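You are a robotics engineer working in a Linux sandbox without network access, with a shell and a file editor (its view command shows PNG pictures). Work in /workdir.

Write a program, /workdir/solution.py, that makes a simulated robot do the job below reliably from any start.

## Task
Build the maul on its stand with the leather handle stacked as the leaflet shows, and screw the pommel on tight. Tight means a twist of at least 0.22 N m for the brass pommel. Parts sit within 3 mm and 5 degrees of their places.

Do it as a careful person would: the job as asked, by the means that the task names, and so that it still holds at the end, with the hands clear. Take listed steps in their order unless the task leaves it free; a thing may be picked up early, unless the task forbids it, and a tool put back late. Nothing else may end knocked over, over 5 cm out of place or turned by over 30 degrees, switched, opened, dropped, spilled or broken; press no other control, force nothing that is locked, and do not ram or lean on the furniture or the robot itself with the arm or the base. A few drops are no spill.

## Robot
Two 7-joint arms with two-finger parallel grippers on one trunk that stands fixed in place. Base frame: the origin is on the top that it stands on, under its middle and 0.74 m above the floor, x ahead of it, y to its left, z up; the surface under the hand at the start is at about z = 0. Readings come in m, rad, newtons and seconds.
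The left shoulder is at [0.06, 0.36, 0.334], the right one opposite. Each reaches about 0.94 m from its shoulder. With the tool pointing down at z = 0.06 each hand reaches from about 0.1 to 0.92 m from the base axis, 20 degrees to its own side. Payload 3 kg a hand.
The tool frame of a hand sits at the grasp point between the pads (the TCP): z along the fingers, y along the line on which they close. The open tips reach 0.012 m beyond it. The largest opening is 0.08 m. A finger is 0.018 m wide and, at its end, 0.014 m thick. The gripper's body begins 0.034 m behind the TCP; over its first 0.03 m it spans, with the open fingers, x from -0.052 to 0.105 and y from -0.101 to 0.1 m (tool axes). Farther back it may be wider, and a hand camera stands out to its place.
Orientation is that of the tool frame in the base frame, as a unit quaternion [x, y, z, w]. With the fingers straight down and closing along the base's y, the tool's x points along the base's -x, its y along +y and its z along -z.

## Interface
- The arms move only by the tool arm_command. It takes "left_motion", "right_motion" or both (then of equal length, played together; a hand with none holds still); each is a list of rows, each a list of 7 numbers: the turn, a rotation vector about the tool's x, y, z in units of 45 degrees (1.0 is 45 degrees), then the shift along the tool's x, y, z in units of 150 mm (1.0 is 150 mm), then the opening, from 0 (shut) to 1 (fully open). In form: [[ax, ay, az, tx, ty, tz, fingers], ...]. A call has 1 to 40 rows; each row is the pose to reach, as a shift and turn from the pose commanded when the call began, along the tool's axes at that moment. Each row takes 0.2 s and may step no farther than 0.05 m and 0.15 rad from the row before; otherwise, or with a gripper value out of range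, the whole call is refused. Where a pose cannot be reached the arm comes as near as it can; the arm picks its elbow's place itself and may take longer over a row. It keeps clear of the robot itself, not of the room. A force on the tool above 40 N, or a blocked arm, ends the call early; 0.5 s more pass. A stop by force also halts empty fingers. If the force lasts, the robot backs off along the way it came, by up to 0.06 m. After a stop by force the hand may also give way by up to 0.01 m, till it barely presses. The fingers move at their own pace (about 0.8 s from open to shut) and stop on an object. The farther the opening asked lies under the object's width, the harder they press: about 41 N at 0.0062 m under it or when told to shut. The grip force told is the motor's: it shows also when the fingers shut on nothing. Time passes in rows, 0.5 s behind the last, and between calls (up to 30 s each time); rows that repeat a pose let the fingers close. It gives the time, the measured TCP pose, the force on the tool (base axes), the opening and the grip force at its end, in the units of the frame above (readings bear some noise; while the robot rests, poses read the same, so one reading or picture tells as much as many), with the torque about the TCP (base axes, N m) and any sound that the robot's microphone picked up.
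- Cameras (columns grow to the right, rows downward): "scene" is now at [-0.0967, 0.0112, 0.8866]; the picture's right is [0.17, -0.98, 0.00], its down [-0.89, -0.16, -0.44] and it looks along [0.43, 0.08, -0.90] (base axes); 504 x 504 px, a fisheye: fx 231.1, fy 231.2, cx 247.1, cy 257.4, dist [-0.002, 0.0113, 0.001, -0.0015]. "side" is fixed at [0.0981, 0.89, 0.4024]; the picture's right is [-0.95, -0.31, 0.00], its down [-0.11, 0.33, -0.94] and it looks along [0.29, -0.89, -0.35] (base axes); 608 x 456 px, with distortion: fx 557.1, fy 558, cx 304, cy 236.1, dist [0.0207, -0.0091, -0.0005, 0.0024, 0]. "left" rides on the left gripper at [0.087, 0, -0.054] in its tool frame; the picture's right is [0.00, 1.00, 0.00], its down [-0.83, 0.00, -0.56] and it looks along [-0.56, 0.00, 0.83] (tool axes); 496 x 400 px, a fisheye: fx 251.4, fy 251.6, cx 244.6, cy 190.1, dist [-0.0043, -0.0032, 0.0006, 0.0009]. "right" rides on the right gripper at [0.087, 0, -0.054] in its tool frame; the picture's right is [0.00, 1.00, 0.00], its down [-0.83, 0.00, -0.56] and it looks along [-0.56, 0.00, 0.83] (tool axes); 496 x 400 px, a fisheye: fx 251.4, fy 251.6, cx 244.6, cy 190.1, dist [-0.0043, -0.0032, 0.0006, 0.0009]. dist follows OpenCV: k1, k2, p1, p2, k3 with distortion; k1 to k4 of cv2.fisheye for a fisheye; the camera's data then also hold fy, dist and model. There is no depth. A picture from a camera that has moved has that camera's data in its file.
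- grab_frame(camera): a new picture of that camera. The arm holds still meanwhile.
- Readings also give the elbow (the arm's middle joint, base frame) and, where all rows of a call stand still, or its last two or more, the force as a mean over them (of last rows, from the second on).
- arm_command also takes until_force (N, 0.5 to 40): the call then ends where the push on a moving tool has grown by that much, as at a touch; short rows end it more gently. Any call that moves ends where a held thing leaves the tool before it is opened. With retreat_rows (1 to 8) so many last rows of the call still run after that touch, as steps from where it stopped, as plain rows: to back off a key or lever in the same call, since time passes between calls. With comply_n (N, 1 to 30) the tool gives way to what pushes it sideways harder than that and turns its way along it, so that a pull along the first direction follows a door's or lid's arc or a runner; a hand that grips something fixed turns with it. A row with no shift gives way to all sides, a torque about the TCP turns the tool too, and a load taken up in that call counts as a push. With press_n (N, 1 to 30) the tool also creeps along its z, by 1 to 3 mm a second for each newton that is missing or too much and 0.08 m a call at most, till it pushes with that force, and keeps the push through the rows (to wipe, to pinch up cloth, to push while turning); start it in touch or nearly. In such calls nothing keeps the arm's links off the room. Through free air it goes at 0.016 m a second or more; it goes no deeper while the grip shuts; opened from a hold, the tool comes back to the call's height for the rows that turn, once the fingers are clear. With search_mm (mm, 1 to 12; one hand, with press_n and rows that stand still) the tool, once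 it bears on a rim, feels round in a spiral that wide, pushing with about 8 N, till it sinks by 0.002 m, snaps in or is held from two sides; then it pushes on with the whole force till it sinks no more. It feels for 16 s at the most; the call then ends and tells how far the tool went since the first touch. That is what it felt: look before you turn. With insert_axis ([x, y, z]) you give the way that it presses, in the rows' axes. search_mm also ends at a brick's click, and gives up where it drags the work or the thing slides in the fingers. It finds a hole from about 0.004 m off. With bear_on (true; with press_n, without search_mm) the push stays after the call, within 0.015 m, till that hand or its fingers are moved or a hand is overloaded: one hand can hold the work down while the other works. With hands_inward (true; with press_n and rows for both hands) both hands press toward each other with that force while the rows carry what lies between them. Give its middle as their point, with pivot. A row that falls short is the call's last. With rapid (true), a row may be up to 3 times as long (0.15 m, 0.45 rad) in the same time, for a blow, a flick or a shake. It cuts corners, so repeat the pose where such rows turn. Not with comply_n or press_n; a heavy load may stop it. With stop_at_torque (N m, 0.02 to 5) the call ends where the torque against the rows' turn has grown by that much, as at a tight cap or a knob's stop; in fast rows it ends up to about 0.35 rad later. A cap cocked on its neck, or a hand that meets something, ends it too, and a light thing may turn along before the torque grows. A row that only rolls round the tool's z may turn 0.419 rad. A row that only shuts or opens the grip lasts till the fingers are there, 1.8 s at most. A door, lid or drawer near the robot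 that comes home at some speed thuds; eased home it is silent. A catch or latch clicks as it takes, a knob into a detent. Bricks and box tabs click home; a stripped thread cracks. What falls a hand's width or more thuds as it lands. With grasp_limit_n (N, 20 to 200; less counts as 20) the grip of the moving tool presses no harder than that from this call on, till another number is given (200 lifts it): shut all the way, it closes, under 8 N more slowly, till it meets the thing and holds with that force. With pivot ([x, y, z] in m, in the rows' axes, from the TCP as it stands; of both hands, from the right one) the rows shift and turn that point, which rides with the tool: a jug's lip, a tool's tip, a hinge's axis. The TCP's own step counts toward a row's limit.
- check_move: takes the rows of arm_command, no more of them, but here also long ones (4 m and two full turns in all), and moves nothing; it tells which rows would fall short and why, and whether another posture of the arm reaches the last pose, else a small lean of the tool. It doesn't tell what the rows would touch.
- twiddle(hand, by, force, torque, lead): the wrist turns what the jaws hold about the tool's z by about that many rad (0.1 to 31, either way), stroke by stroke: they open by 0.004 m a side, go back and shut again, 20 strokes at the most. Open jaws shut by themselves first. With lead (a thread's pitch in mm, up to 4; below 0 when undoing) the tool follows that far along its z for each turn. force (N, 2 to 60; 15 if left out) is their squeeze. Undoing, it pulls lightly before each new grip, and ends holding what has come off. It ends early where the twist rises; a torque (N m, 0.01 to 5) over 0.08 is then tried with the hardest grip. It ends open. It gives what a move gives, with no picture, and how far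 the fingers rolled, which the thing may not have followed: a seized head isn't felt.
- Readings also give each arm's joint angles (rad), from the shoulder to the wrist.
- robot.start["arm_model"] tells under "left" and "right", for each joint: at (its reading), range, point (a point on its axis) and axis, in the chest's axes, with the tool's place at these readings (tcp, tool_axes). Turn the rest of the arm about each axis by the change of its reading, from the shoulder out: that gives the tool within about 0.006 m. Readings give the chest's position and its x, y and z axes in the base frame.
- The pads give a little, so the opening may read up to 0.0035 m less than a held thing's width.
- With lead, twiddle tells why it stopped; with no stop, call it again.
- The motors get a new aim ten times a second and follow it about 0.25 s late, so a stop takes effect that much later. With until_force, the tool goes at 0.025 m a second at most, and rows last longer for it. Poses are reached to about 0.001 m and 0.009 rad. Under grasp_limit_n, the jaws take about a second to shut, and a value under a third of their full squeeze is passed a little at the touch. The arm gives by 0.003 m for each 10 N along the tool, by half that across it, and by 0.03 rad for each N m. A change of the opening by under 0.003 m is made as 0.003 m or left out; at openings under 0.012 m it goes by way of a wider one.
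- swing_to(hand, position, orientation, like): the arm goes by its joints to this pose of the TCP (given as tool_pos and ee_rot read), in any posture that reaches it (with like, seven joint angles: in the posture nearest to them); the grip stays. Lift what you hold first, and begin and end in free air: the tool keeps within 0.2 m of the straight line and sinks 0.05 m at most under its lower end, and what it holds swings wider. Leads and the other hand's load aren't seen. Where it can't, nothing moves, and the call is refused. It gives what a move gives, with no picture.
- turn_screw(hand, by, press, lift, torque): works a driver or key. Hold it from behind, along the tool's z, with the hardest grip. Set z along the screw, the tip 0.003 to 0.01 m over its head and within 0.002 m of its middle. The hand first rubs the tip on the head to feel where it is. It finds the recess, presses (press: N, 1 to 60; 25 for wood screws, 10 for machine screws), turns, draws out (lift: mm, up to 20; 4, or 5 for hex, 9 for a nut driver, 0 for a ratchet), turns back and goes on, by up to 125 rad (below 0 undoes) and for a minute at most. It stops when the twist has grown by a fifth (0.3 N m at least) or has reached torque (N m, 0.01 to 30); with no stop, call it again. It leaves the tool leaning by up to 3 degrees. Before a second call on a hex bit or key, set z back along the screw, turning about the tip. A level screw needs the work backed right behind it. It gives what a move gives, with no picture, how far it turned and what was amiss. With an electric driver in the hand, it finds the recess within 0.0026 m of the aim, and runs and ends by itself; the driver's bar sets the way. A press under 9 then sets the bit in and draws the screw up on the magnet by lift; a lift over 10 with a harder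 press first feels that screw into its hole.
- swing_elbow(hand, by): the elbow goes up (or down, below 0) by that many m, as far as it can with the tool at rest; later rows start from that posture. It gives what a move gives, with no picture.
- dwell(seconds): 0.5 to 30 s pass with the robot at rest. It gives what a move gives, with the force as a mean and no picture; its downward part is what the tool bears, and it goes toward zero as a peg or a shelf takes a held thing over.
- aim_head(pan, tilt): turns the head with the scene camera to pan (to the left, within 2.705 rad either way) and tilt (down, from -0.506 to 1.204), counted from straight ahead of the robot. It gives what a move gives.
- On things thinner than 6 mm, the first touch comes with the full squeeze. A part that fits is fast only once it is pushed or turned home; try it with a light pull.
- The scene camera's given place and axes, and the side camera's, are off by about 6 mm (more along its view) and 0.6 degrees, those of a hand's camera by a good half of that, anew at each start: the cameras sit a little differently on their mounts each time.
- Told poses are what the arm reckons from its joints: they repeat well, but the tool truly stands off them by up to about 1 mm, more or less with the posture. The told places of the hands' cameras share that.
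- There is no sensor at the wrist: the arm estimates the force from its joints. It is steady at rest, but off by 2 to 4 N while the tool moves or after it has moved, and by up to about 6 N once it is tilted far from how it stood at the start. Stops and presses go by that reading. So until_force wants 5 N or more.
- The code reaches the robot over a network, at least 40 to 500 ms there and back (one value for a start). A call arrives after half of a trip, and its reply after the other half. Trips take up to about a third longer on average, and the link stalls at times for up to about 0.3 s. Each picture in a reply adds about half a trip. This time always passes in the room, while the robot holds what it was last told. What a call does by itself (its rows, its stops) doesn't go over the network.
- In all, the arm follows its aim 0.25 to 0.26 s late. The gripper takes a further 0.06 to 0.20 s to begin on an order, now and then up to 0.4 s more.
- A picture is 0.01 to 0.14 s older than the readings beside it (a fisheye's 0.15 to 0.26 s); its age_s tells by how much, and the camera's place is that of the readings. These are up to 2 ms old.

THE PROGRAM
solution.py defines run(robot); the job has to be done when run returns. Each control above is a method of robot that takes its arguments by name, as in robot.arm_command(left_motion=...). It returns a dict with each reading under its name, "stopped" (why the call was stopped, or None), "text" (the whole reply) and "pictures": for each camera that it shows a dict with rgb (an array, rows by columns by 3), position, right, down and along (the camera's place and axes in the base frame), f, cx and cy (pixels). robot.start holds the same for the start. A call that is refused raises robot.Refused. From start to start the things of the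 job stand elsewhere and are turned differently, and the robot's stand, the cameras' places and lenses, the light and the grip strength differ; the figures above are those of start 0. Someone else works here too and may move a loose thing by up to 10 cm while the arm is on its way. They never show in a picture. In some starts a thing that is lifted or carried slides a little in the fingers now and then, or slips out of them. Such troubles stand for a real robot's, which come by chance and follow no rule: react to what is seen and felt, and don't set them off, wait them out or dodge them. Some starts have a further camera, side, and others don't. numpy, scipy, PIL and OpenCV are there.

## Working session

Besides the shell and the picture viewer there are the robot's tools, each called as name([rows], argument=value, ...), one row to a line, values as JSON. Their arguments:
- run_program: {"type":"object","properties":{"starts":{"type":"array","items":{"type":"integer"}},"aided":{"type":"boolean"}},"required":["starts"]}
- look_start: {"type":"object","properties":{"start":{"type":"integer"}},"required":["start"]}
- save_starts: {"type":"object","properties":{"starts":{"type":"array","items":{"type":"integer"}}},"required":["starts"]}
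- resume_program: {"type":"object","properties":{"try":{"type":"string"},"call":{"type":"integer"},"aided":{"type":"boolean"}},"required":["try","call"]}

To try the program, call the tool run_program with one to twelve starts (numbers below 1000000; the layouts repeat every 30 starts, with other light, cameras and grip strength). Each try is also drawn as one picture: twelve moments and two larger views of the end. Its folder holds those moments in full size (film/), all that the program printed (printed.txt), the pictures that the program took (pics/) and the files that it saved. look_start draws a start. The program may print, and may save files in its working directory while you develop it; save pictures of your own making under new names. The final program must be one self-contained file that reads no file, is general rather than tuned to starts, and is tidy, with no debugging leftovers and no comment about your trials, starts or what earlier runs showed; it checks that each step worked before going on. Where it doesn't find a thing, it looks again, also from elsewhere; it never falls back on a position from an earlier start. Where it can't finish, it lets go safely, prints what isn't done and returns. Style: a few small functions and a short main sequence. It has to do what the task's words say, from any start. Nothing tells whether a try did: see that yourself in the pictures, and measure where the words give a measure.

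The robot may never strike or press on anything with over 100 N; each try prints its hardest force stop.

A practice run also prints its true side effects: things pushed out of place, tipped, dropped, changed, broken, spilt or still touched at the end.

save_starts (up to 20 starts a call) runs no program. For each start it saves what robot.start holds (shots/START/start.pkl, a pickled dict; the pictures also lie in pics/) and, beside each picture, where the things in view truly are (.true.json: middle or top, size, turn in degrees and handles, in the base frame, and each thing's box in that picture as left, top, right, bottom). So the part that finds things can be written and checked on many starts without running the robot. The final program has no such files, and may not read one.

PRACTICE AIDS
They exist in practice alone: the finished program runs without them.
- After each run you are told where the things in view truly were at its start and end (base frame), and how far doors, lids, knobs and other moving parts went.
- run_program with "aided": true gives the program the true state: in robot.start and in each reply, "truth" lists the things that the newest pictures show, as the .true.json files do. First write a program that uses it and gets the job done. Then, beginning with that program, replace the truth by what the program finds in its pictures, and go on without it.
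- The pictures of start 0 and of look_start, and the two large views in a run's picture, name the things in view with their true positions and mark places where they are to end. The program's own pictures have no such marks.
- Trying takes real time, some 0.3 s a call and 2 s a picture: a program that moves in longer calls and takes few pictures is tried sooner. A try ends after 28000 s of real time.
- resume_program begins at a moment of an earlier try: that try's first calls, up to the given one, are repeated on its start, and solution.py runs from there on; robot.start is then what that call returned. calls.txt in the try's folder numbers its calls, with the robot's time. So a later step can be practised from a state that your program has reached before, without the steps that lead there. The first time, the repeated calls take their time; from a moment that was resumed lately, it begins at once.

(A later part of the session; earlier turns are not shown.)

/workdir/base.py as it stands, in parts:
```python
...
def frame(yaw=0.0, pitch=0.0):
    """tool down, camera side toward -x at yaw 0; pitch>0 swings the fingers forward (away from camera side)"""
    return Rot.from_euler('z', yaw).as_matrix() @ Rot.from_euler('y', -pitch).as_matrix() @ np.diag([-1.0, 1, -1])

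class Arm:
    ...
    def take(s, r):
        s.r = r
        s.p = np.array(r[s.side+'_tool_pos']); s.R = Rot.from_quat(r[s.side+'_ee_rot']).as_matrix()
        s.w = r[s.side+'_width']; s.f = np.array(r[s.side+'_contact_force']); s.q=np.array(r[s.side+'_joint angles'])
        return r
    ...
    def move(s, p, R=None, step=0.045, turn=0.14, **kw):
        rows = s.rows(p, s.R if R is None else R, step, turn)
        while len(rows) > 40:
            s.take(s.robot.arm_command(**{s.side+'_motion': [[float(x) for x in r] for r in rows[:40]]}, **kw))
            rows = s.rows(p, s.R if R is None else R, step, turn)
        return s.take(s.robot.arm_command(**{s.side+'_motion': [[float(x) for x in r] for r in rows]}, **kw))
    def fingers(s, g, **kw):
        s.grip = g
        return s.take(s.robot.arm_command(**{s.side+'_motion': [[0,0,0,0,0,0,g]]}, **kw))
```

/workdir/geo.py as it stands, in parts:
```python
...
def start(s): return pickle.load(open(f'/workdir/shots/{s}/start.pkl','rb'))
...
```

```bash
cd /workdir; ls runs/004_start0 runs/004_start0/pics; head -c 2200 runs/004_start0/printed.txt; echo; head -5 runs/004_start0/calls.txt | cut -c1-300; python3 -c "
import cv2,glob,numpy as np
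f=sorted(glob.glob('runs/004_start0/pics/*right.png'))[1:]
print(f)
ims=[cv2.imread(x)[::-1,::-1] for x in f]
ims=[cv2.resize(i[70:360,100:400],None,fx=2.2,fy=2.2,interpolation=cv2.INTER_CUBIC) for i in ims]
cv2.imwrite('v/m.png',np.vstack([np.hstack([ims[4],ims[2],ims[0]]),np.hstack([ims[5],ims[7],ims[9]])]))
"
```

```text
runs/004_start0:
calls.txt
film
film.png
pics
printed.txt
solution.py

runs/004_start0/pics:
000_left.json
000_left.png
000_right.json
000_right.png
000_scene.json
000_scene.png
000_side.json
000_side.png
005_right.json
005_right.png
007_right.json
007_right.png
009_right.json
009_right.png
012_right.json
012_right.png
014_right.json
014_right.png
016_right.json
016_right.png
018_right.json
018_right.png
021_right.json
021_right.png
023_right.json
023_right.png
025_right.json
025_right.png
/workdir/runs/004_start0 ['.link', 'solution.py', 'printed.txt', 'pics'] ['Refused', 'start'] True
time: 2.6
left_tool_pos: [0.4504, 0.4498, 0.3795]
left_ee_rot: [-0.001, 1.0, 0.0, 0.0]
left_contact_force: [-0.3, -1.0, 0.2]
left_ft_torque: [0.05, -0.06, -0.02]
left_width: 0.0799
left_grasp_force: 0.0
left_joint angles: [-0.077, -0.49, -0.131, 2.436, -0.066, 1.194, -0.168]
left_elbow: [-0.018, 0.365, 0.6508]
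right_tool_pos: [0.5947, -0.2781, 0.3369]
right_ee_rot: [-0.001, 1.0, 0.0, 0.0]
right_contact_force: [-0.3, 0.5, 0.0]
right_ft_torque: [-0.17, 0.02, -0.01]
right_width: 0.0799
right_grasp_force: 0.0
right_joint angles: [0.077, -0.023, 0.075, 2.084, 0.002, 1.08, 0.15]
right_elbow: [0.1342, -0.3481, 0.6521]
left joints allow a turn about the tool's z of: [4.363, -3.316]
chest position: [0.0, -0.0002, 0.3342]
chest axes: [[1.0, 0.0, 0.0], [0.0, 1.0, 0.0], [0.0, 0.0, 1.0]]
head pan, tilt: [0.175, 1.119] [] 1.015998363494873
[{'name': 'maul stand', 'centre': [0.351, 0.009, 0.013], 'size': [0.11, 0.11, 0.025], 'yaw': -153.0, 'tilt': 0, 'foot_top_z': [0.0, 0.025]}, {'name': 'maul rod', 'centre': [0.348, 0.41, 0.113], 'size': [0.044, 0.051, 0.207], 'yaw': 13.0, 'tilt': 0, 'foot_top_z': [0.009, 0.216]}, {'name': 'maul head', 'centre': [0.396, 0.223, 0.044], 'size': [0.055, 0.055, 0.07], 'yaw': 44.0, 'tilt': 0, 'foot_top_z': [0.009, 0.079]}, {'name': 'brass bolster', 'centre': [0.42, 0.302, 0.015], 'size': [0.042, 0.042, 0.011], 'yaw': -80.0, 'tilt': 0, 'foot_top_z': [0.009, 0.02]}, {'name': 'black leather disc', 'centre': [0.161, -0.158, 0.006], 'size': [0.033, 0.033, 0.012], 'yaw': 16.0, 'tilt': 0, 'foot_top_z': [0.0, 0.012]}, {'name': 'turquoise leather spacer', 'centre': [0.251, 0.349, 0.02], 'size': [0.033, 0.033, 0.005], 'yaw': -91.0, 'tilt': 0, 'foot_top_z': [0.017, 0.022]}, {'name': 'tan leather disc', 'centre': [0.407, -0.202, 0.015], 'size': [0.033, 0.033, 0.012], 'yaw': -15.0, 'tilt': 0, 'foot_top_z': [0.009, 0.021]}, {'name': 'natural leather disc', 'centre': [0.25, 0.209, 0.015], 'size': [0.033, 0.033, 0.012], 'yaw': -91.0, 'tilt': 0, 'foot_top_z': [0.009, 0.021]}, {'name': 'red leather spacer', 'centre': [0.26, -0.18, 0.02], 'size': [0.033, 0.033, 0.005],
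1 2.6 s arm_command
2 4.9 s arm_command
3 6.6 s arm_command
4 6.8 s grab_frame
5 8.8 s arm_command
['runs/004_start0/pics/005_right.png', 'runs/004_start0/pics/007_right.png', 'runs/004_start0/pics/009_right.png', 'runs/004_start0/pics/012_right.png', 'runs/004_start0/pics/014_right.png', 'runs/004_start0/pics/016_right.png', 'runs/004_start0/pics/018_right.png', 'runs/004_start0/pics/021_right.png', 'runs/004_start0/pics/023_right.png', 'runs/004_start0/pics/025_right.png']
```

View /workdir/v/m.png

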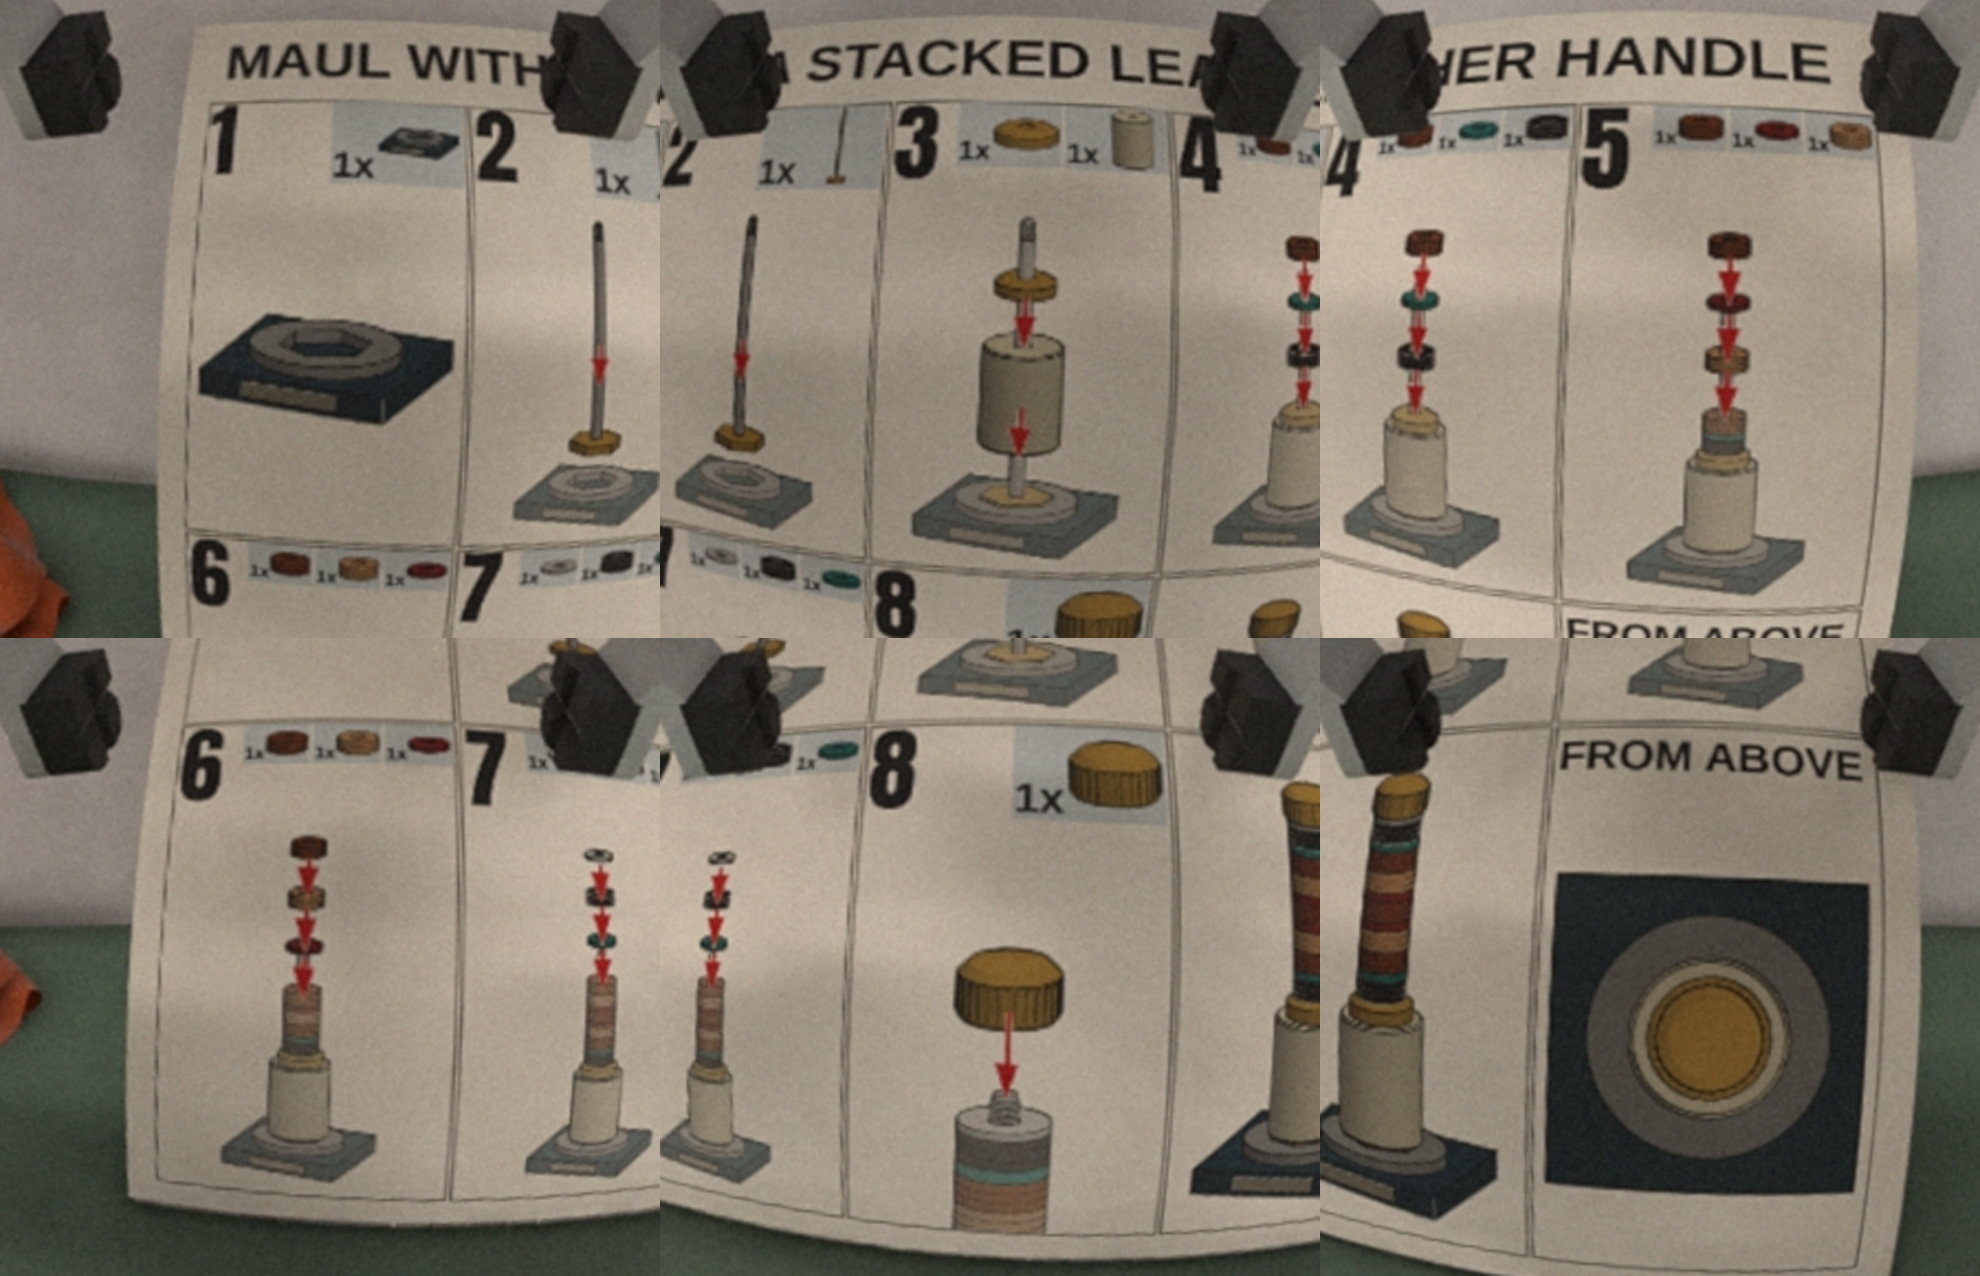

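View /workdir/runs/004_start0/film.png

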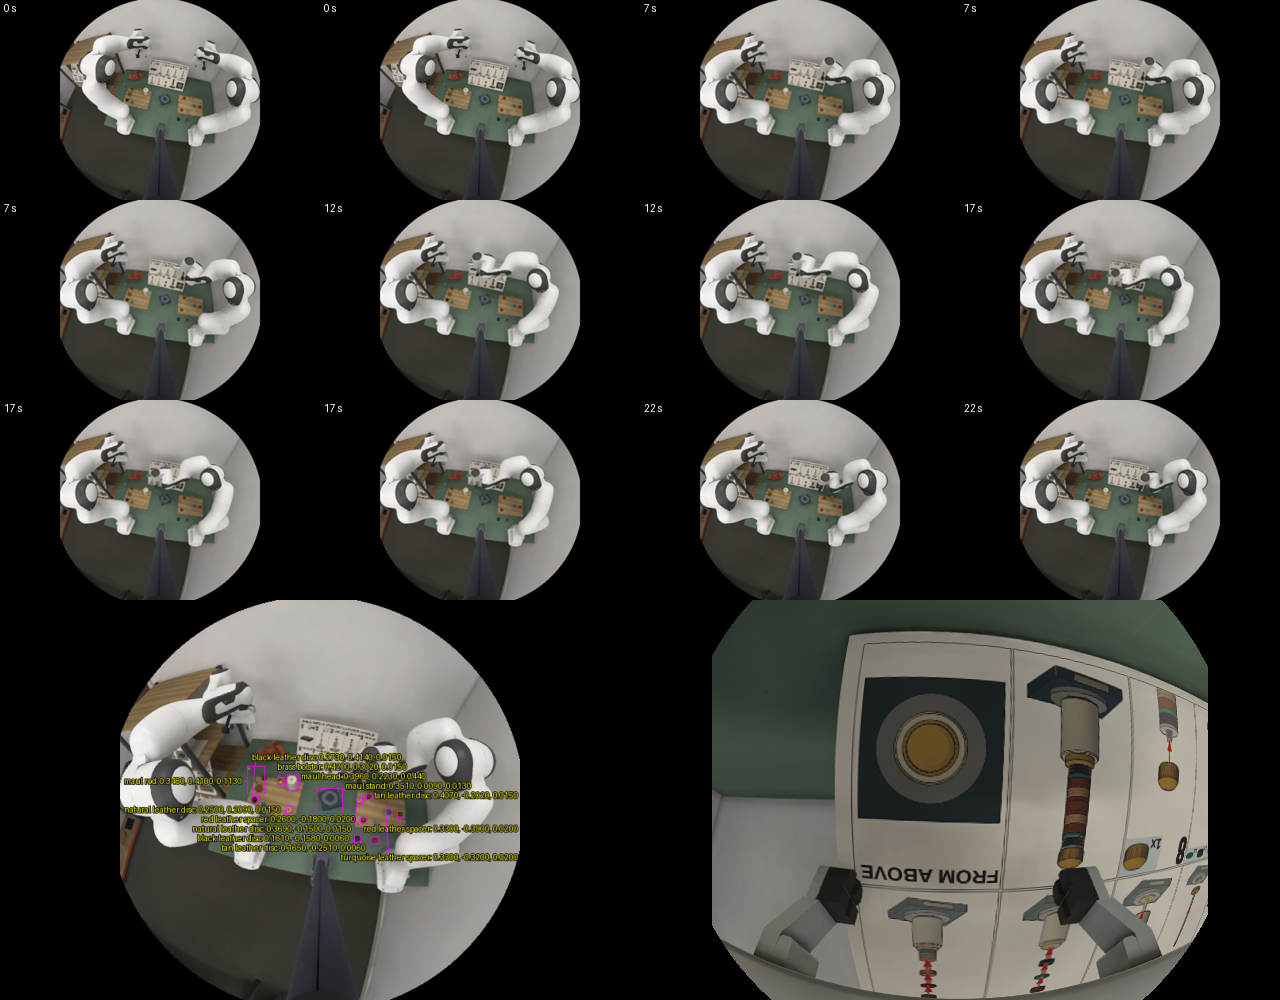

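```bash
cd /workdir; ls runs/004_start0/film; python3 -c "
import cv2,glob
for f in sorted(glob.glob('runs/004_start0/film/*.png'))[:3]: print(f,cv2.imread(f).shape)"
```

```text
00_0s.png
01_0s.png
02_7s.png
03_7s.png
04_7s.png
05_12s.png
06_12s.png
07_17s.png
08_17s.png
09_17s.png
10_22s.png
11_22s.png
runs/004_start0/film/00_0s.png (400, 640, 3)
runs/004_start0/film/01_0s.png (400, 640, 3)
runs/004_start0/film/02_7s.png (400, 640, 3)
```

```bash
cd /workdir; cat > solution.py <<'E'
import sys; sys.path.insert(0,'/workdir')
from base import *
def run(robot):
    R = Arm(robot,'right'); L = Arm(robot,'left')
    g = lambda c: robot.grab_frame(camera=c)
    R.move([0.40,-0.12,0.38], frame(np.pi/2,0.9))
    L.move([0.40,0.06,0.34], frame(0,0))
    g('right')
    L.move([0.40,0.06,0.34], frame(np.pi/2,0))
    g('right')
    L.fingers(0.4); g('right'); g('left'); L.fingers(0.0); g('left'); L.fingers(1.0)
    L.move([0.40,0.40,0.35], frame(0,0))
    R.move([0.40,-0.25,0.25], frame(0,0)); g('right')
    R.move([0.40,-0.25,0.25], frame(0,-0.5)); g('right')
    R.move([0.33,-0.27,0.10], frame(0,0)); g('right')
    R.move([0.42,-0.29,0.07], frame(0,0)); g('right')
    R.move([0.26,-0.22,0.06], frame(0,0.5)); g('right')
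    R.move([0.351,0.009,0.10], frame(0,0)); g('right')
    R.move([0.351,0.009,0.10], frame(0,-0.5)); g('right')
    L.move([0.348,0.41,0.25], frame(0,0)); g('left')
    L.move([0.348,0.41,0.25], frame(0,0.6)); g('left')
    L.move([0.396,0.223,0.25], frame(0,0)); 
    R.move([0.40,-0.25,0.25], frame(0,0))
    L.move([0.396,0.223,0.12], frame(0,0)); g('left')
E
```

```text
(no output)
```

run_program(starts=[0])

```text
start 0: the program ran to its end; ended at 47 s after 34 calls; force stops 0; side effects: none; picture: runs/005_start0/film.png
truly, at the start (base frame, m): maul stand middle [0.351, 0.009, 0.013], turned -153.0 degrees; maul rod middle [0.348, 0.41, 0.113], turned 13.0 degrees; maul head middle [0.396, 0.223, 0.044], turned 44.0 degrees; brass bolster middle [0.42, 0.302, 0.015], turned -80.0 degrees; black leather disc middle [0.161, -0.158, 0.006], turned 16.0 degrees; turquoise leather spacer middle [0.251, 0.349, 0.02], turned -91.0 degrees; tan leather disc middle [0.407, -0.202, 0.015], turned -15.0 degrees; natural leather disc middle [0.25, 0.209, 0.015], turned -91.0 degrees; red leather spacer middle [0.26, -0.18, 0.02], turned -90.0 degrees; tan leather disc middle [0.421, 0.403, 0.015], turned 78.0 degrees; red leather spacer middle [0.33, -0.39, 0.02], turned -90.0 degrees; natural leather disc middle [0.369, -0.15, 0.015], turned 174.0 degrees; tan leather disc middle [0.165, -0.251, 0.006], turned 180.0 degrees; turquoise leather spacer middle [0.33, -0.32, 0.02], turned -90.0 degrees; black leather disc middle [0.273, 0.414, 0.015], turned -57.0 degrees; steel washer middle [0.26, -0.25, 0.019], turned -90.0 degrees
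truly, at the end (base frame, m): maul stand middle [0.351, 0.009, 0.013], turned -153.0 degrees; maul rod middle [0.348, 0.41, 0.113], turned 13.0 degrees; maul head middle [0.396, 0.223, 0.044], turned 44.0 degrees; brass bolster middle [0.42, 0.302, 0.015], turned -80.0 degrees; black leather disc middle [0.161, -0.158, 0.006], turned 16.0 degrees; turquoise leather spacer middle [0.251, 0.349, 0.02], turned -91.0 degrees; tan leather disc middle [0.407, -0.202, 0.015], turned -15.0 degrees; natural leather disc middle [0.25, 0.209, 0.015], turned -91.0 degrees; red leather spacer middle [0.26, -0.18, 0.02], turned -90.0 degrees; tan leather disc middle [0.421, 0.403, 0.015], turned 78.0 degrees; red leather spacer middle [0.33, -0.39, 0.02], turned -90.0 degrees; natural leather disc middle [0.369, -0.15, 0.015], turned 174.0 degrees; tan leather disc middle [0.165, -0.251, 0.006], turned 180.0 degrees; turquoise leather spacer middle [0.33, -0.32, 0.02], turned -90.0 degrees; black leather disc middle [0.273, 0.414, 0.015], turned -57.0 degrees; steel washer middle [0.26, -0.25, 0.019], turned -90.0 degrees
```

```bash
cd /workdir; cat > mont.py <<'E'
import cv2,glob,numpy as np,sys
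# mont.py run cols scale [i0 i1 | idx list]
run=glob.glob(f'/workdir/runs/{int(sys.argv[1]):03d}_*')[0]
f=[x for x in sorted(glob.glob(run+'/pics/*.png')) if '/000_' not in x]
cols=int(sys.argv[2]); k=float(sys.argv[3])
if len(sys.argv)>4:
    a=sys.argv[4]
    if ':' in a: f=f[slice(*[int(x) if x else None for x in a.split(':')])]
    else: f=[x for x in f if int(x.split('/')[-1].split('_')[0]) in map(int,a.split(','))]
ims=[]
for x in f:
    i=cv2.imread(x)
    if 'left' in x or 'right' in x: i=i[::-1,::-1]
    i=cv2.resize(i,(int(496*k),int(400*k)),interpolation=cv2.INTER_CUBIC if k>1 else cv2.INTER_AREA)
    cv2.putText(i,x.split('/')[-1][:-4],(4,14),0,0.5,(0,255,255),1); ims.append(i)
while len(ims)%cols: ims.append(ims[0]*0)
cv2.imwrite('/workdir/v/m.png',np.vstack([np.hstack(ims[i:i+cols]) for i in range(0,len(ims),cols)]))
E
python3 mont.py 5 4 1.0
```

```text
(no output)
```

View /workdir/v/m.png

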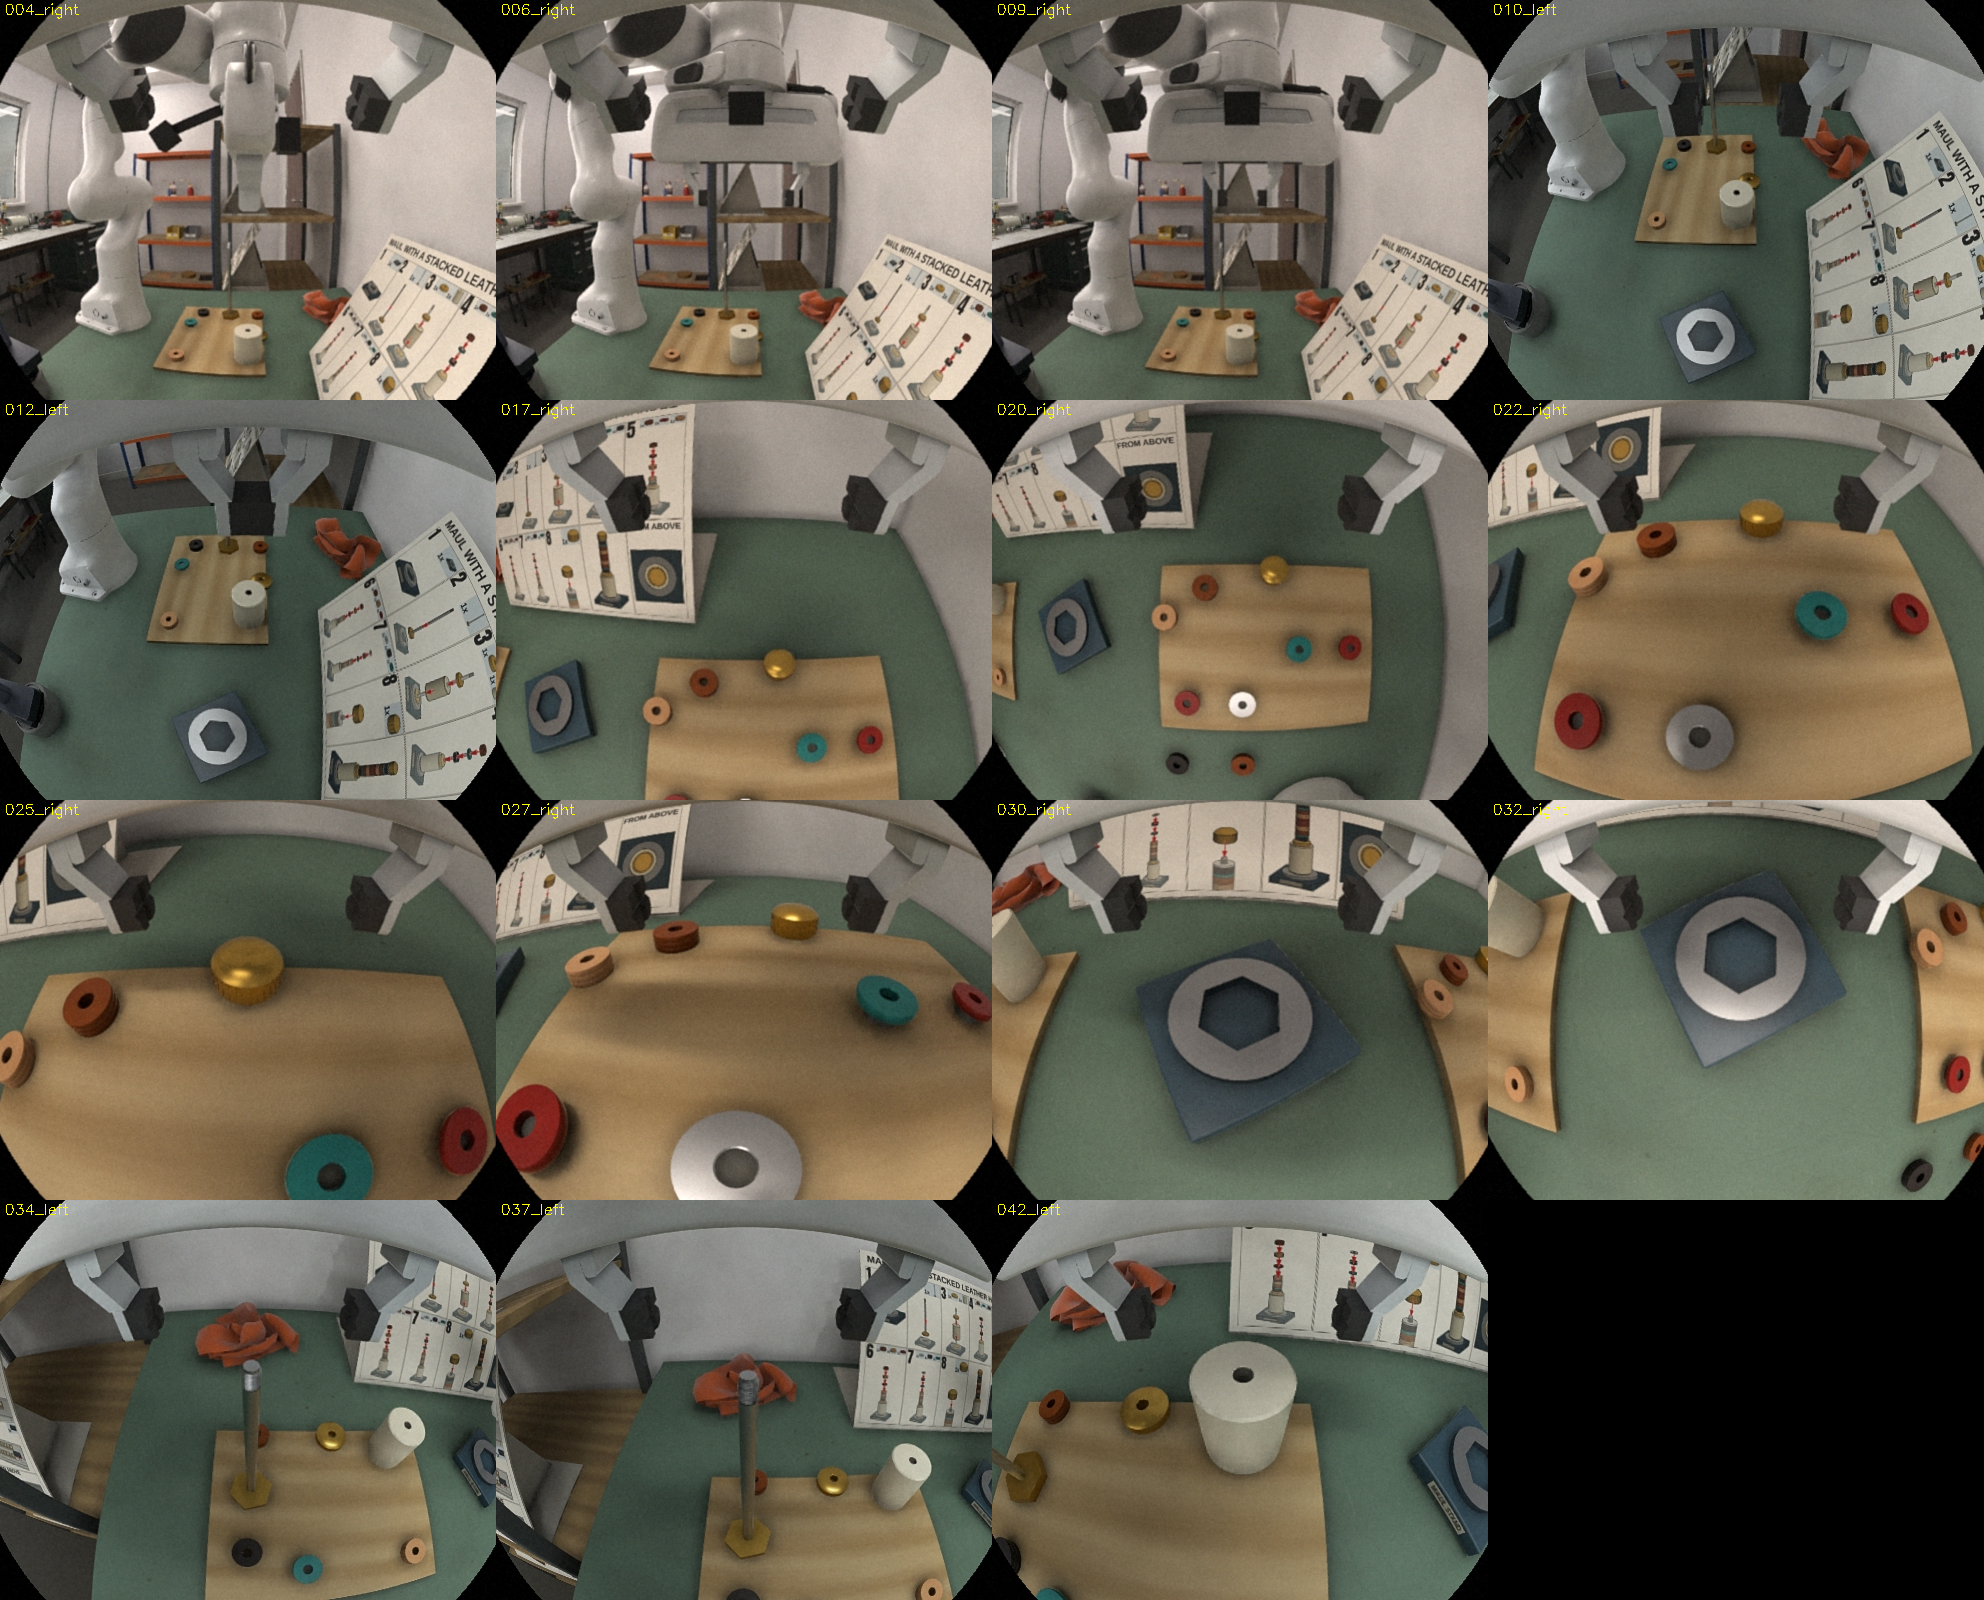

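```bash
cd /workdir; cat >> base.py <<'E'

def truth(r, name, near=None):
    t=[x for x in r.get('truth',[]) if name in x['name']]
    if near is not None: t.sort(key=lambda x: np.hypot(x['centre'][0]-near[0],x['centre'][1]-near[1]))
    return t[0] if t else None
def brief(t): return None if t is None else (t['name'],t['centre'],t['yaw'],t['tilt'],t['foot_top_z'])
def extra(r):
    return [l for l in r['text'].split('\n') if not l.startswith(('left_','right_','chest','head pan','time:','left joints','right joints'))]
def rep(a, tag):
    r=a.r; print(tag, 't',r['time'], a.p, 'w',a.w,'gf',r[a.side+'_grasp_force'],'F',a.f,'T',r[a.side+'_ft_torque'],'stop',r['stopped'],extra(r))
E
cat > solution.py <<'E'
import sys; sys.path.insert(0,'/workdir')
from base import *
def run(robot):
    R = Arm(robot,'right'); L = Arm(robot,'left')
    g = lambda c: robot.grab_frame(camera=c)
    s0=robot.start
    rod=truth(s0,'rod'); st=truth(s0,'stand'); hd=truth(s0,'head')
    sx,sy,_=st['centre']
    R.move([0.36,-0.16,0.22], frame(np.pi/2,0.6))
    x,y,_=rod['centre']
    L.grip=0.5
    L.move([x,y,0.26], frame(0,0)); L.move([x,y,0.198],step=0.02); rep(L,'down')
    L.fingers(0.0); rep(L,'shut'); g('left')
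    L.move([x,y,0.30],step=0.02); rep(L,'up'); print(brief(truth(L.r,'rod')))
    dy=((st['yaw']-rod['yaw'])+30)%60-30
    L.move([sx,sy,0.30],frame(np.radians(dy))); L.move([sx,sy,0.222],step=0.02); rep(L,'over'); g('left'); r=g('right'); print(brief(truth(r,'rod')))
    L.move([sx,sy,0.195],step=0.003,until_force=8); rep(L,'in'); g('left'); r=g('right');print(brief(truth(r,'rod')))
    L.fingers(0.5); rep(L,'open'); L.move(L.p+[0,0,0.05]); r=g('right');print(brief(truth(r,'rod')))
    g('left')
E
```

```text
(no output)
```

run_program(starts=[0], aided=true)

```text
start 0: the program ran to its end; ended at 23 s after 17 calls; force stops 0; side effects: none; picture: runs/006_start0/film.png
truly, at the start (base frame, m): maul stand middle [0.351, 0.009, 0.013], turned -153.0 degrees; maul rod middle [0.348, 0.41, 0.113], turned 13.0 degrees; maul head middle [0.396, 0.223, 0.044], turned 44.0 degrees; brass bolster middle [0.42, 0.302, 0.015], turned -80.0 degrees; black leather disc middle [0.161, -0.158, 0.006], turned 16.0 degrees; turquoise leather spacer middle [0.251, 0.349, 0.02], turned -91.0 degrees; tan leather disc middle [0.407, -0.202, 0.015], turned -15.0 degrees; natural leather disc middle [0.25, 0.209, 0.015], turned -91.0 degrees; red leather spacer middle [0.26, -0.18, 0.02], turned -90.0 degrees; tan leather disc middle [0.421, 0.403, 0.015], turned 78.0 degrees; red leather spacer middle [0.33, -0.39, 0.02], turned -90.0 degrees; natural leather disc middle [0.369, -0.15, 0.015], turned 174.0 degrees; tan leather disc middle [0.165, -0.251, 0.006], turned 180.0 degrees; turquoise leather spacer middle [0.33, -0.32, 0.02], turned -90.0 degrees; black leather disc middle [0.273, 0.414, 0.015], turned -57.0 degrees; steel washer middle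 [0.26, -0.25, 0.019], turned -90.0 degrees
truly, at the end (base frame, m): maul stand middle [0.351, 0.009, 0.013], turned -153.0 degrees; maul rod middle [0.351, 0.009, 0.122], turned 27.0 degrees; maul head middle [0.396, 0.223, 0.044], turned 44.0 degrees; brass bolster middle [0.42, 0.302, 0.015], turned -80.0 degrees; black leather disc middle [0.161, -0.158, 0.006], turned 16.0 degrees; turquoise leather spacer middle [0.251, 0.349, 0.02], turned -91.0 degrees; tan leather disc middle [0.407, -0.202, 0.015], turned -15.0 degrees; natural leather disc middle [0.25, 0.209, 0.015], turned -91.0 degrees; red leather spacer middle [0.26, -0.18, 0.02], turned -90.0 degrees; tan leather disc middle [0.421, 0.403, 0.015], turned 78.0 degrees; red leather spacer middle [0.33, -0.39, 0.02], turned -90.0 degrees; natural leather disc middle [0.369, -0.15, 0.015], turned 174.0 degrees; tan leather disc middle [0.165, -0.251, 0.006], turned 180.0 degrees; turquoise leather spacer middle [0.33, -0.32, 0.02], turned -90.0 degrees; black leather disc middle [0.273, 0.414, 0.015], turned -57.0 degrees; steel washer middle [0.26, -0.25, 0.019], turned -90.0 degrees
down t 7.5 [0.3474 0.4097 0.1968] w 0.04 gf 0.2 F [-0.5 -0.4  1. ] T [0.1, -0.02, -0.03] stop None []
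shut t 8.9 [0.3474 0.4098 0.1969] w 0.0095 gf 40.7 F [-0.2  0.1  1.2] T [0.09, -0.02, -0.01] stop None []
up t 12.0 [0.3477 0.4098 0.3001] w 0.0095 gf 41.0 F [-0.4  1.  -3.5] T [-0.06, -0.08, -0.09] stop None []
('maul rod', [0.348, 0.41, 0.215], 13.0, 0, [0.112, 0.319])
over t 16.2 [0.3509 0.0093 0.2215] w 0.0095 gf 41.3 F [ 0.6 -2.  -0.9] T [0.24, 0.1, 0.11] stop None []
('maul rod', [0.352, 0.009, 0.137], 27.0, 0, [0.034, 0.241])
in t 19.2 [0.3517 0.0088 0.206 ] w 0.0095 gf 40.9 F [-0.7  0.1 -0.8] T [0.05, 0.0, 0.1] stop stopped in row 7 (left hand): the force on the tool changed by as much as was asked; the commanded pose now lies on the row's line, as far along as the tool got ["stopped in row 7 (left hand): the force on the tool changed by as much as was asked; the commanded pose now lies on the row's line, as far along as the tool got"]
('maul rod', [0.352, 0.009, 0.122], 27.0, 0, [0.018, 0.226])
open t 21.3 [0.3506 0.0086 0.2065] w 0.0405 gf 0.0 F [-0.1  0.7  1.8] T [0.04, -0.04, 0.09] stop None []
('maul rod', [0.351, 0.009, 0.122], 27.0, 0, [0.018, 0.225])
```

```bash
cd /workdir; python3 mont.py 6 4 1.0; cat runs/006_start0/calls.txt | tail -3
```

```text
15 22.4 s arm_command
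16 22.7 s grab_frame
17 23.0 s grab_frame
```

View /workdir/v/m.png

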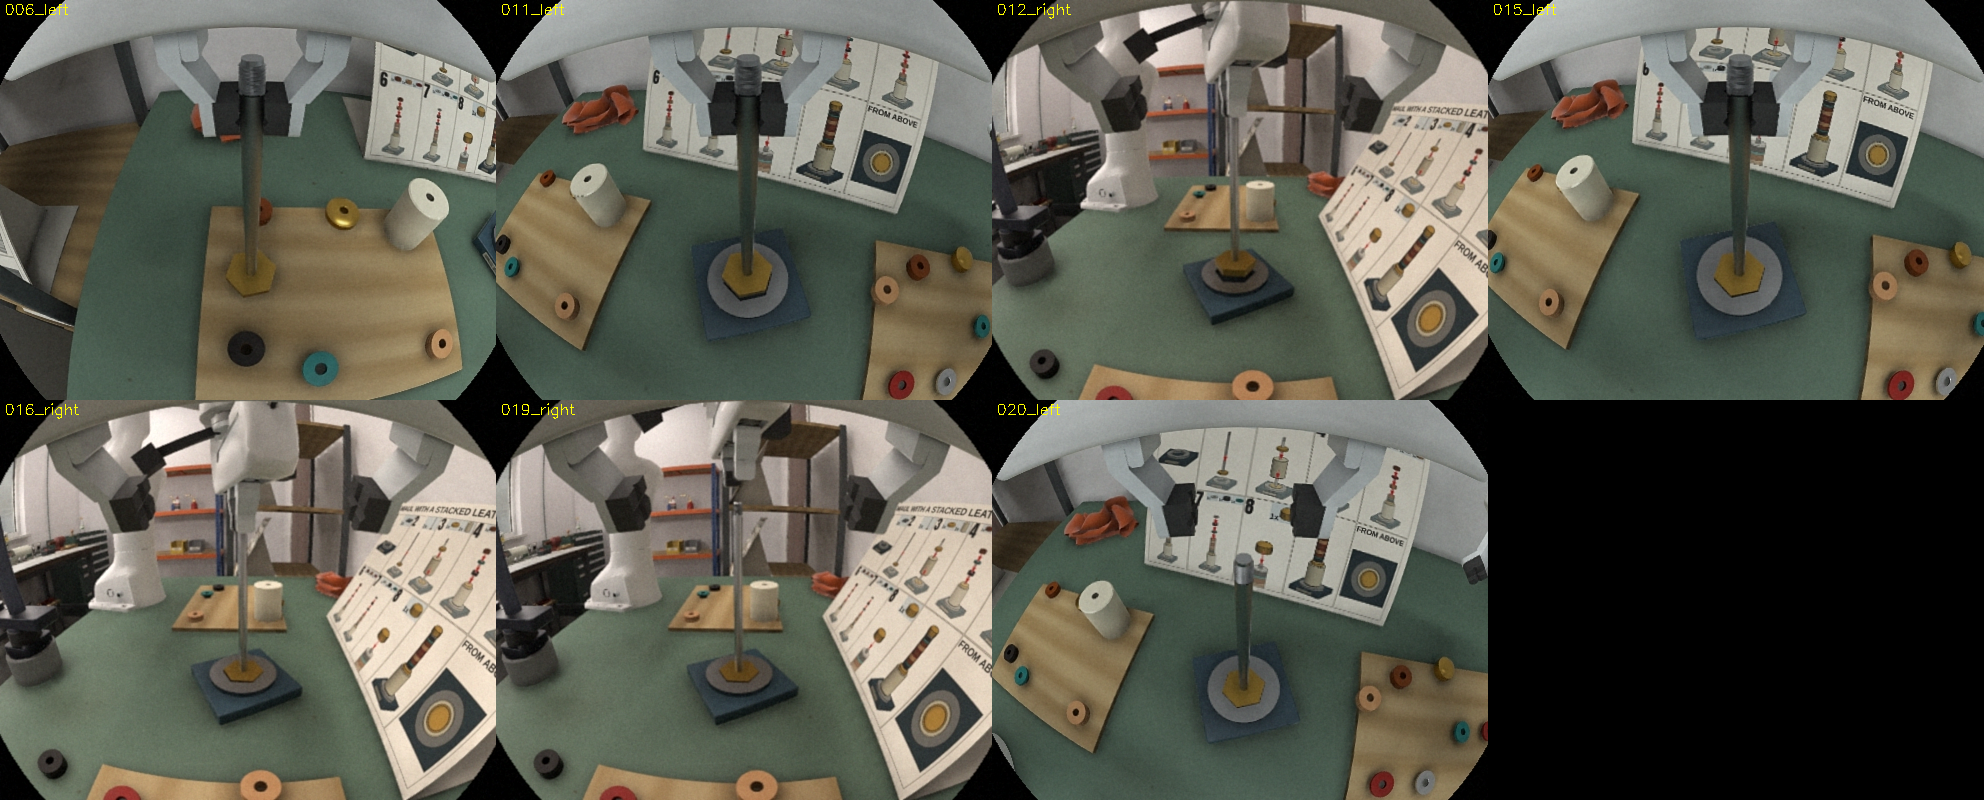

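```bash
cd /workdir; cat > solution.py <<'E'
import sys; sys.path.insert(0,'/workdir')
from base import *
def run(robot):
    R = Arm(robot,'right'); L = Arm(robot,'left')
    g = lambda c: robot.grab_frame(camera=c)
    s0=g('scene')
    sx,sy=0.3508,0.009
    L.grip=0.5
    L.move([sx,sy,0.2065],frame(0,0)); L.fingers(0.0)
    L.move(L.p+[0,0,0.004],step=0.002); rep(L,'pull'); print(brief(truth(L.r,'rod')))
    L.move(L.p-[0,0,0.004],step=0.002); L.fingers(0.5)
    L.move([sx,sy,0.30])
    for name,near,zg,h in (('head',None,0.069,0.060),('bolster',None,0.0215,0.0125),('black',(0.27,0.41),0.0215,0.0125),('turq',(0.25,0.35),0.0215,0.0045)):
        t=truth(s0,name,near); x,y,_=t['centre']
        L.grip=1.0 if name=='head' else 0.7
        L.move([x,y,0.30],frame(0,0)); L.move([x,y,zg+0.02]); L.move([x,y,zg],step=0.01); L.fingers(0.0); rep(L,'shut'); g('left')
        L.move([x,y,0.25+h]); L.move([sx,sy,0.245+h]); L.move([sx,sy,0.245+h]); g('left'); r=g('right'); print(brief(truth(r,name,(sx,sy))))
        L.move([sx,sy,0.196+ (h if name=='head' else 0)],step=0.004,until_force=6); rep(L,'in'); r=g('right'); print(brief(truth(r,name,(sx,sy))),brief(truth(r,'rod')))
        if L.r['stopped']:
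            L.take(robot.arm_command(left_motion=[[0,0,0,0,0,0,0]]*2,press_n=8,search_mm=4)); rep(L,'search'); r=g('right'); print(brief(truth(r,name,(sx,sy))),brief(truth(r,'rod')))
        if name=='head': L.move([sx,sy,0.196],step=0.004,until_force=8); rep(L,'in2')
        L.fingers(1.0 if name=='head' else 0.7); rep(L,'open'); r=g('right'); print(brief(truth(r,name,(sx,sy))),brief(truth(r,'rod')))
        L.move([sx,sy,0.30])
E
```

```text
(no output)
```

resume_program(try="006_start0", call=17, aided=true)

```text
start 0: the program did not end by itself; ended at 23668 s after 25121 calls; force stops 0; side effects: none; picture: runs/007_start0/film.png
truly, at the start (base frame, m): maul stand middle [0.351, 0.009, 0.013], turned -153.0 degrees; maul rod middle [0.348, 0.41, 0.113], turned 13.0 degrees; maul head middle [0.396, 0.223, 0.044], turned 44.0 degrees; brass bolster middle [0.42, 0.302, 0.015], turned -80.0 degrees; black leather disc middle [0.161, -0.158, 0.006], turned 16.0 degrees; turquoise leather spacer middle [0.251, 0.349, 0.02], turned -91.0 degrees; tan leather disc middle [0.407, -0.202, 0.015], turned -15.0 degrees; natural leather disc middle [0.25, 0.209, 0.015], turned -91.0 degrees; red leather spacer middle [0.26, -0.18, 0.02], turned -90.0 degrees; tan leather disc middle [0.421, 0.403, 0.015], turned 78.0 degrees; red leather spacer middle [0.33, -0.39, 0.02], turned -90.0 degrees; natural leather disc middle [0.369, -0.15, 0.015], turned 174.0 degrees; tan leather disc middle [0.165, -0.251, 0.006], turned 180.0 degrees; turquoise leather spacer middle [0.33, -0.32, 0.02], turned -90.0 degrees; black leather disc middle [0.273, 0.414, 0.015], turned -57.0 degrees; steel washer middle [0.26, -0.25, 0.019], turned -90.0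 degrees
truly, at the end (base frame, m): maul stand middle [0.351, 0.009, 0.013], turned -153.0 degrees; maul rod middle [0.351, 0.009, 0.122], turned 27.0 degrees; maul head middle [0.352, 0.009, 0.062], turned 44.0 degrees; brass bolster middle [0.351, 0.009, 0.103], turned -80.0 degrees; black leather disc middle [0.161, -0.158, 0.006], turned 16.0 degrees; turquoise leather spacer middle [0.251, 0.349, 0.02], turned -91.0 degrees; tan leather disc middle [0.407, -0.202, 0.015], turned -15.0 degrees; natural leather disc middle [0.25, 0.209, 0.015], turned -91.0 degrees; red leather spacer middle [0.26, -0.18, 0.02], turned -90.0 degrees; tan leather disc middle [0.421, 0.403, 0.015], turned 78.0 degrees; red leather spacer middle [0.33, -0.39, 0.02], turned -90.0 degrees; natural leather disc middle [0.369, -0.15, 0.015], turned 174.0 degrees; tan leather disc middle [0.165, -0.251, 0.006], turned 180.0 degrees; turquoise leather spacer middle [0.33, -0.32, 0.02], turned -90.0 degrees; black leather disc middle [0.273, 0.414, 0.015], turned -57.0 degrees; steel washer middle [0.26, -0.25, 0.019], turned -90.0 degrees
pull t 27.3 [0.3506 0.0093 0.2094] w 0.0095 gf 40.5 F [-0.9 -0.5 -0.8] T [0.14, 0.02, 0.0] stop None []
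('maul rod', [0.351, 0.009, 0.125], 27.0, 0, [0.021, 0.229])
shut t 37.9 [0.3957 0.223  0.0689] w 0.0531 gf 40.8 F [-0.9 -1.3  1. ] T [0.18, -0.17, 0.02] stop None []
('maul head', [0.351, 0.01, 0.28], 44.0, 0, [0.245, 0.315])
in t 47.0 [0.351  0.009  0.2554] w 0.0531 gf 40.3 F [ 0.  -0.1 -1.1] T [0.13, 0.11, 0.06] stop None []
('maul head', [0.351, 0.009, 0.231], 44.0, 0, [0.196, 0.266]) ('maul rod', [0.351, 0.009, 0.122], 27.0, 0, [0.018, 0.225])
in2 t 51.0 [0.351  0.0087 0.1958] w 0.0531 gf 40.6 F [ 1.   0.  -0.8] T [0.07, 0.04, 0.04] stop None []
open t 52.4 [0.3506 0.0087 0.1968] w 0.0799 gf 0.0 F [ 1.2 -0.4  0.2] T [0.02, 0.1, 0.01] stop None ['heard: thud']
('maul head', [0.352, 0.009, 0.062], 44.0, 0, [0.027, 0.097]) ('maul rod', [0.351, 0.009, 0.122], 27.0, 0, [0.018, 0.225])
shut t 61.3 [0.4207 0.3019 0.0219] w 0.0407 gf 40.7 F [-0.7 -1.1 -0.6] T [0.13, -0.1, 0.04] stop None []
('brass bolster', [0.35, 0.009, 0.25], -80.0, 0, [0.245, 0.256])
in t 71.4 [0.3506 0.009  0.1961] w 0.0407 gf 41.1 F [-0.8  0.2 -1. ] T [-0.03, -0.1, 0.03] stop None []
('brass bolster', [0.35, 0.009, 0.189], -80.0, 0, [0.183, 0.194]) ('maul rod', [0.351, 0.009, 0.122], 27.0, 0, [0.018, 0.225])
open t 72.8 [0.3506 0.009  0.1958] w 0.0559 gf 0.1 F [-1.2  0.2  0.2] T [-0.05, -0.07, 0.01] stop None ['heard: thud']
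('brass bolster', [0.351, 0.009, 0.103], -80.0, 0, [0.097, 0.108]) ('maul rod', [0.351, 0.009, 0.122], 27.0, 0, [0.018, 0.225])
shut t 81.0 [0.273 0.414 0.271] w 0.0 gf 32.2 F [ 0.7  0.3 -0.2] T [0.0, 0.14, 0.01] stop None []
('black leather disc', [0.161, -0.158, 0.006], 16.0, 0, [0.0, 0.012])
```

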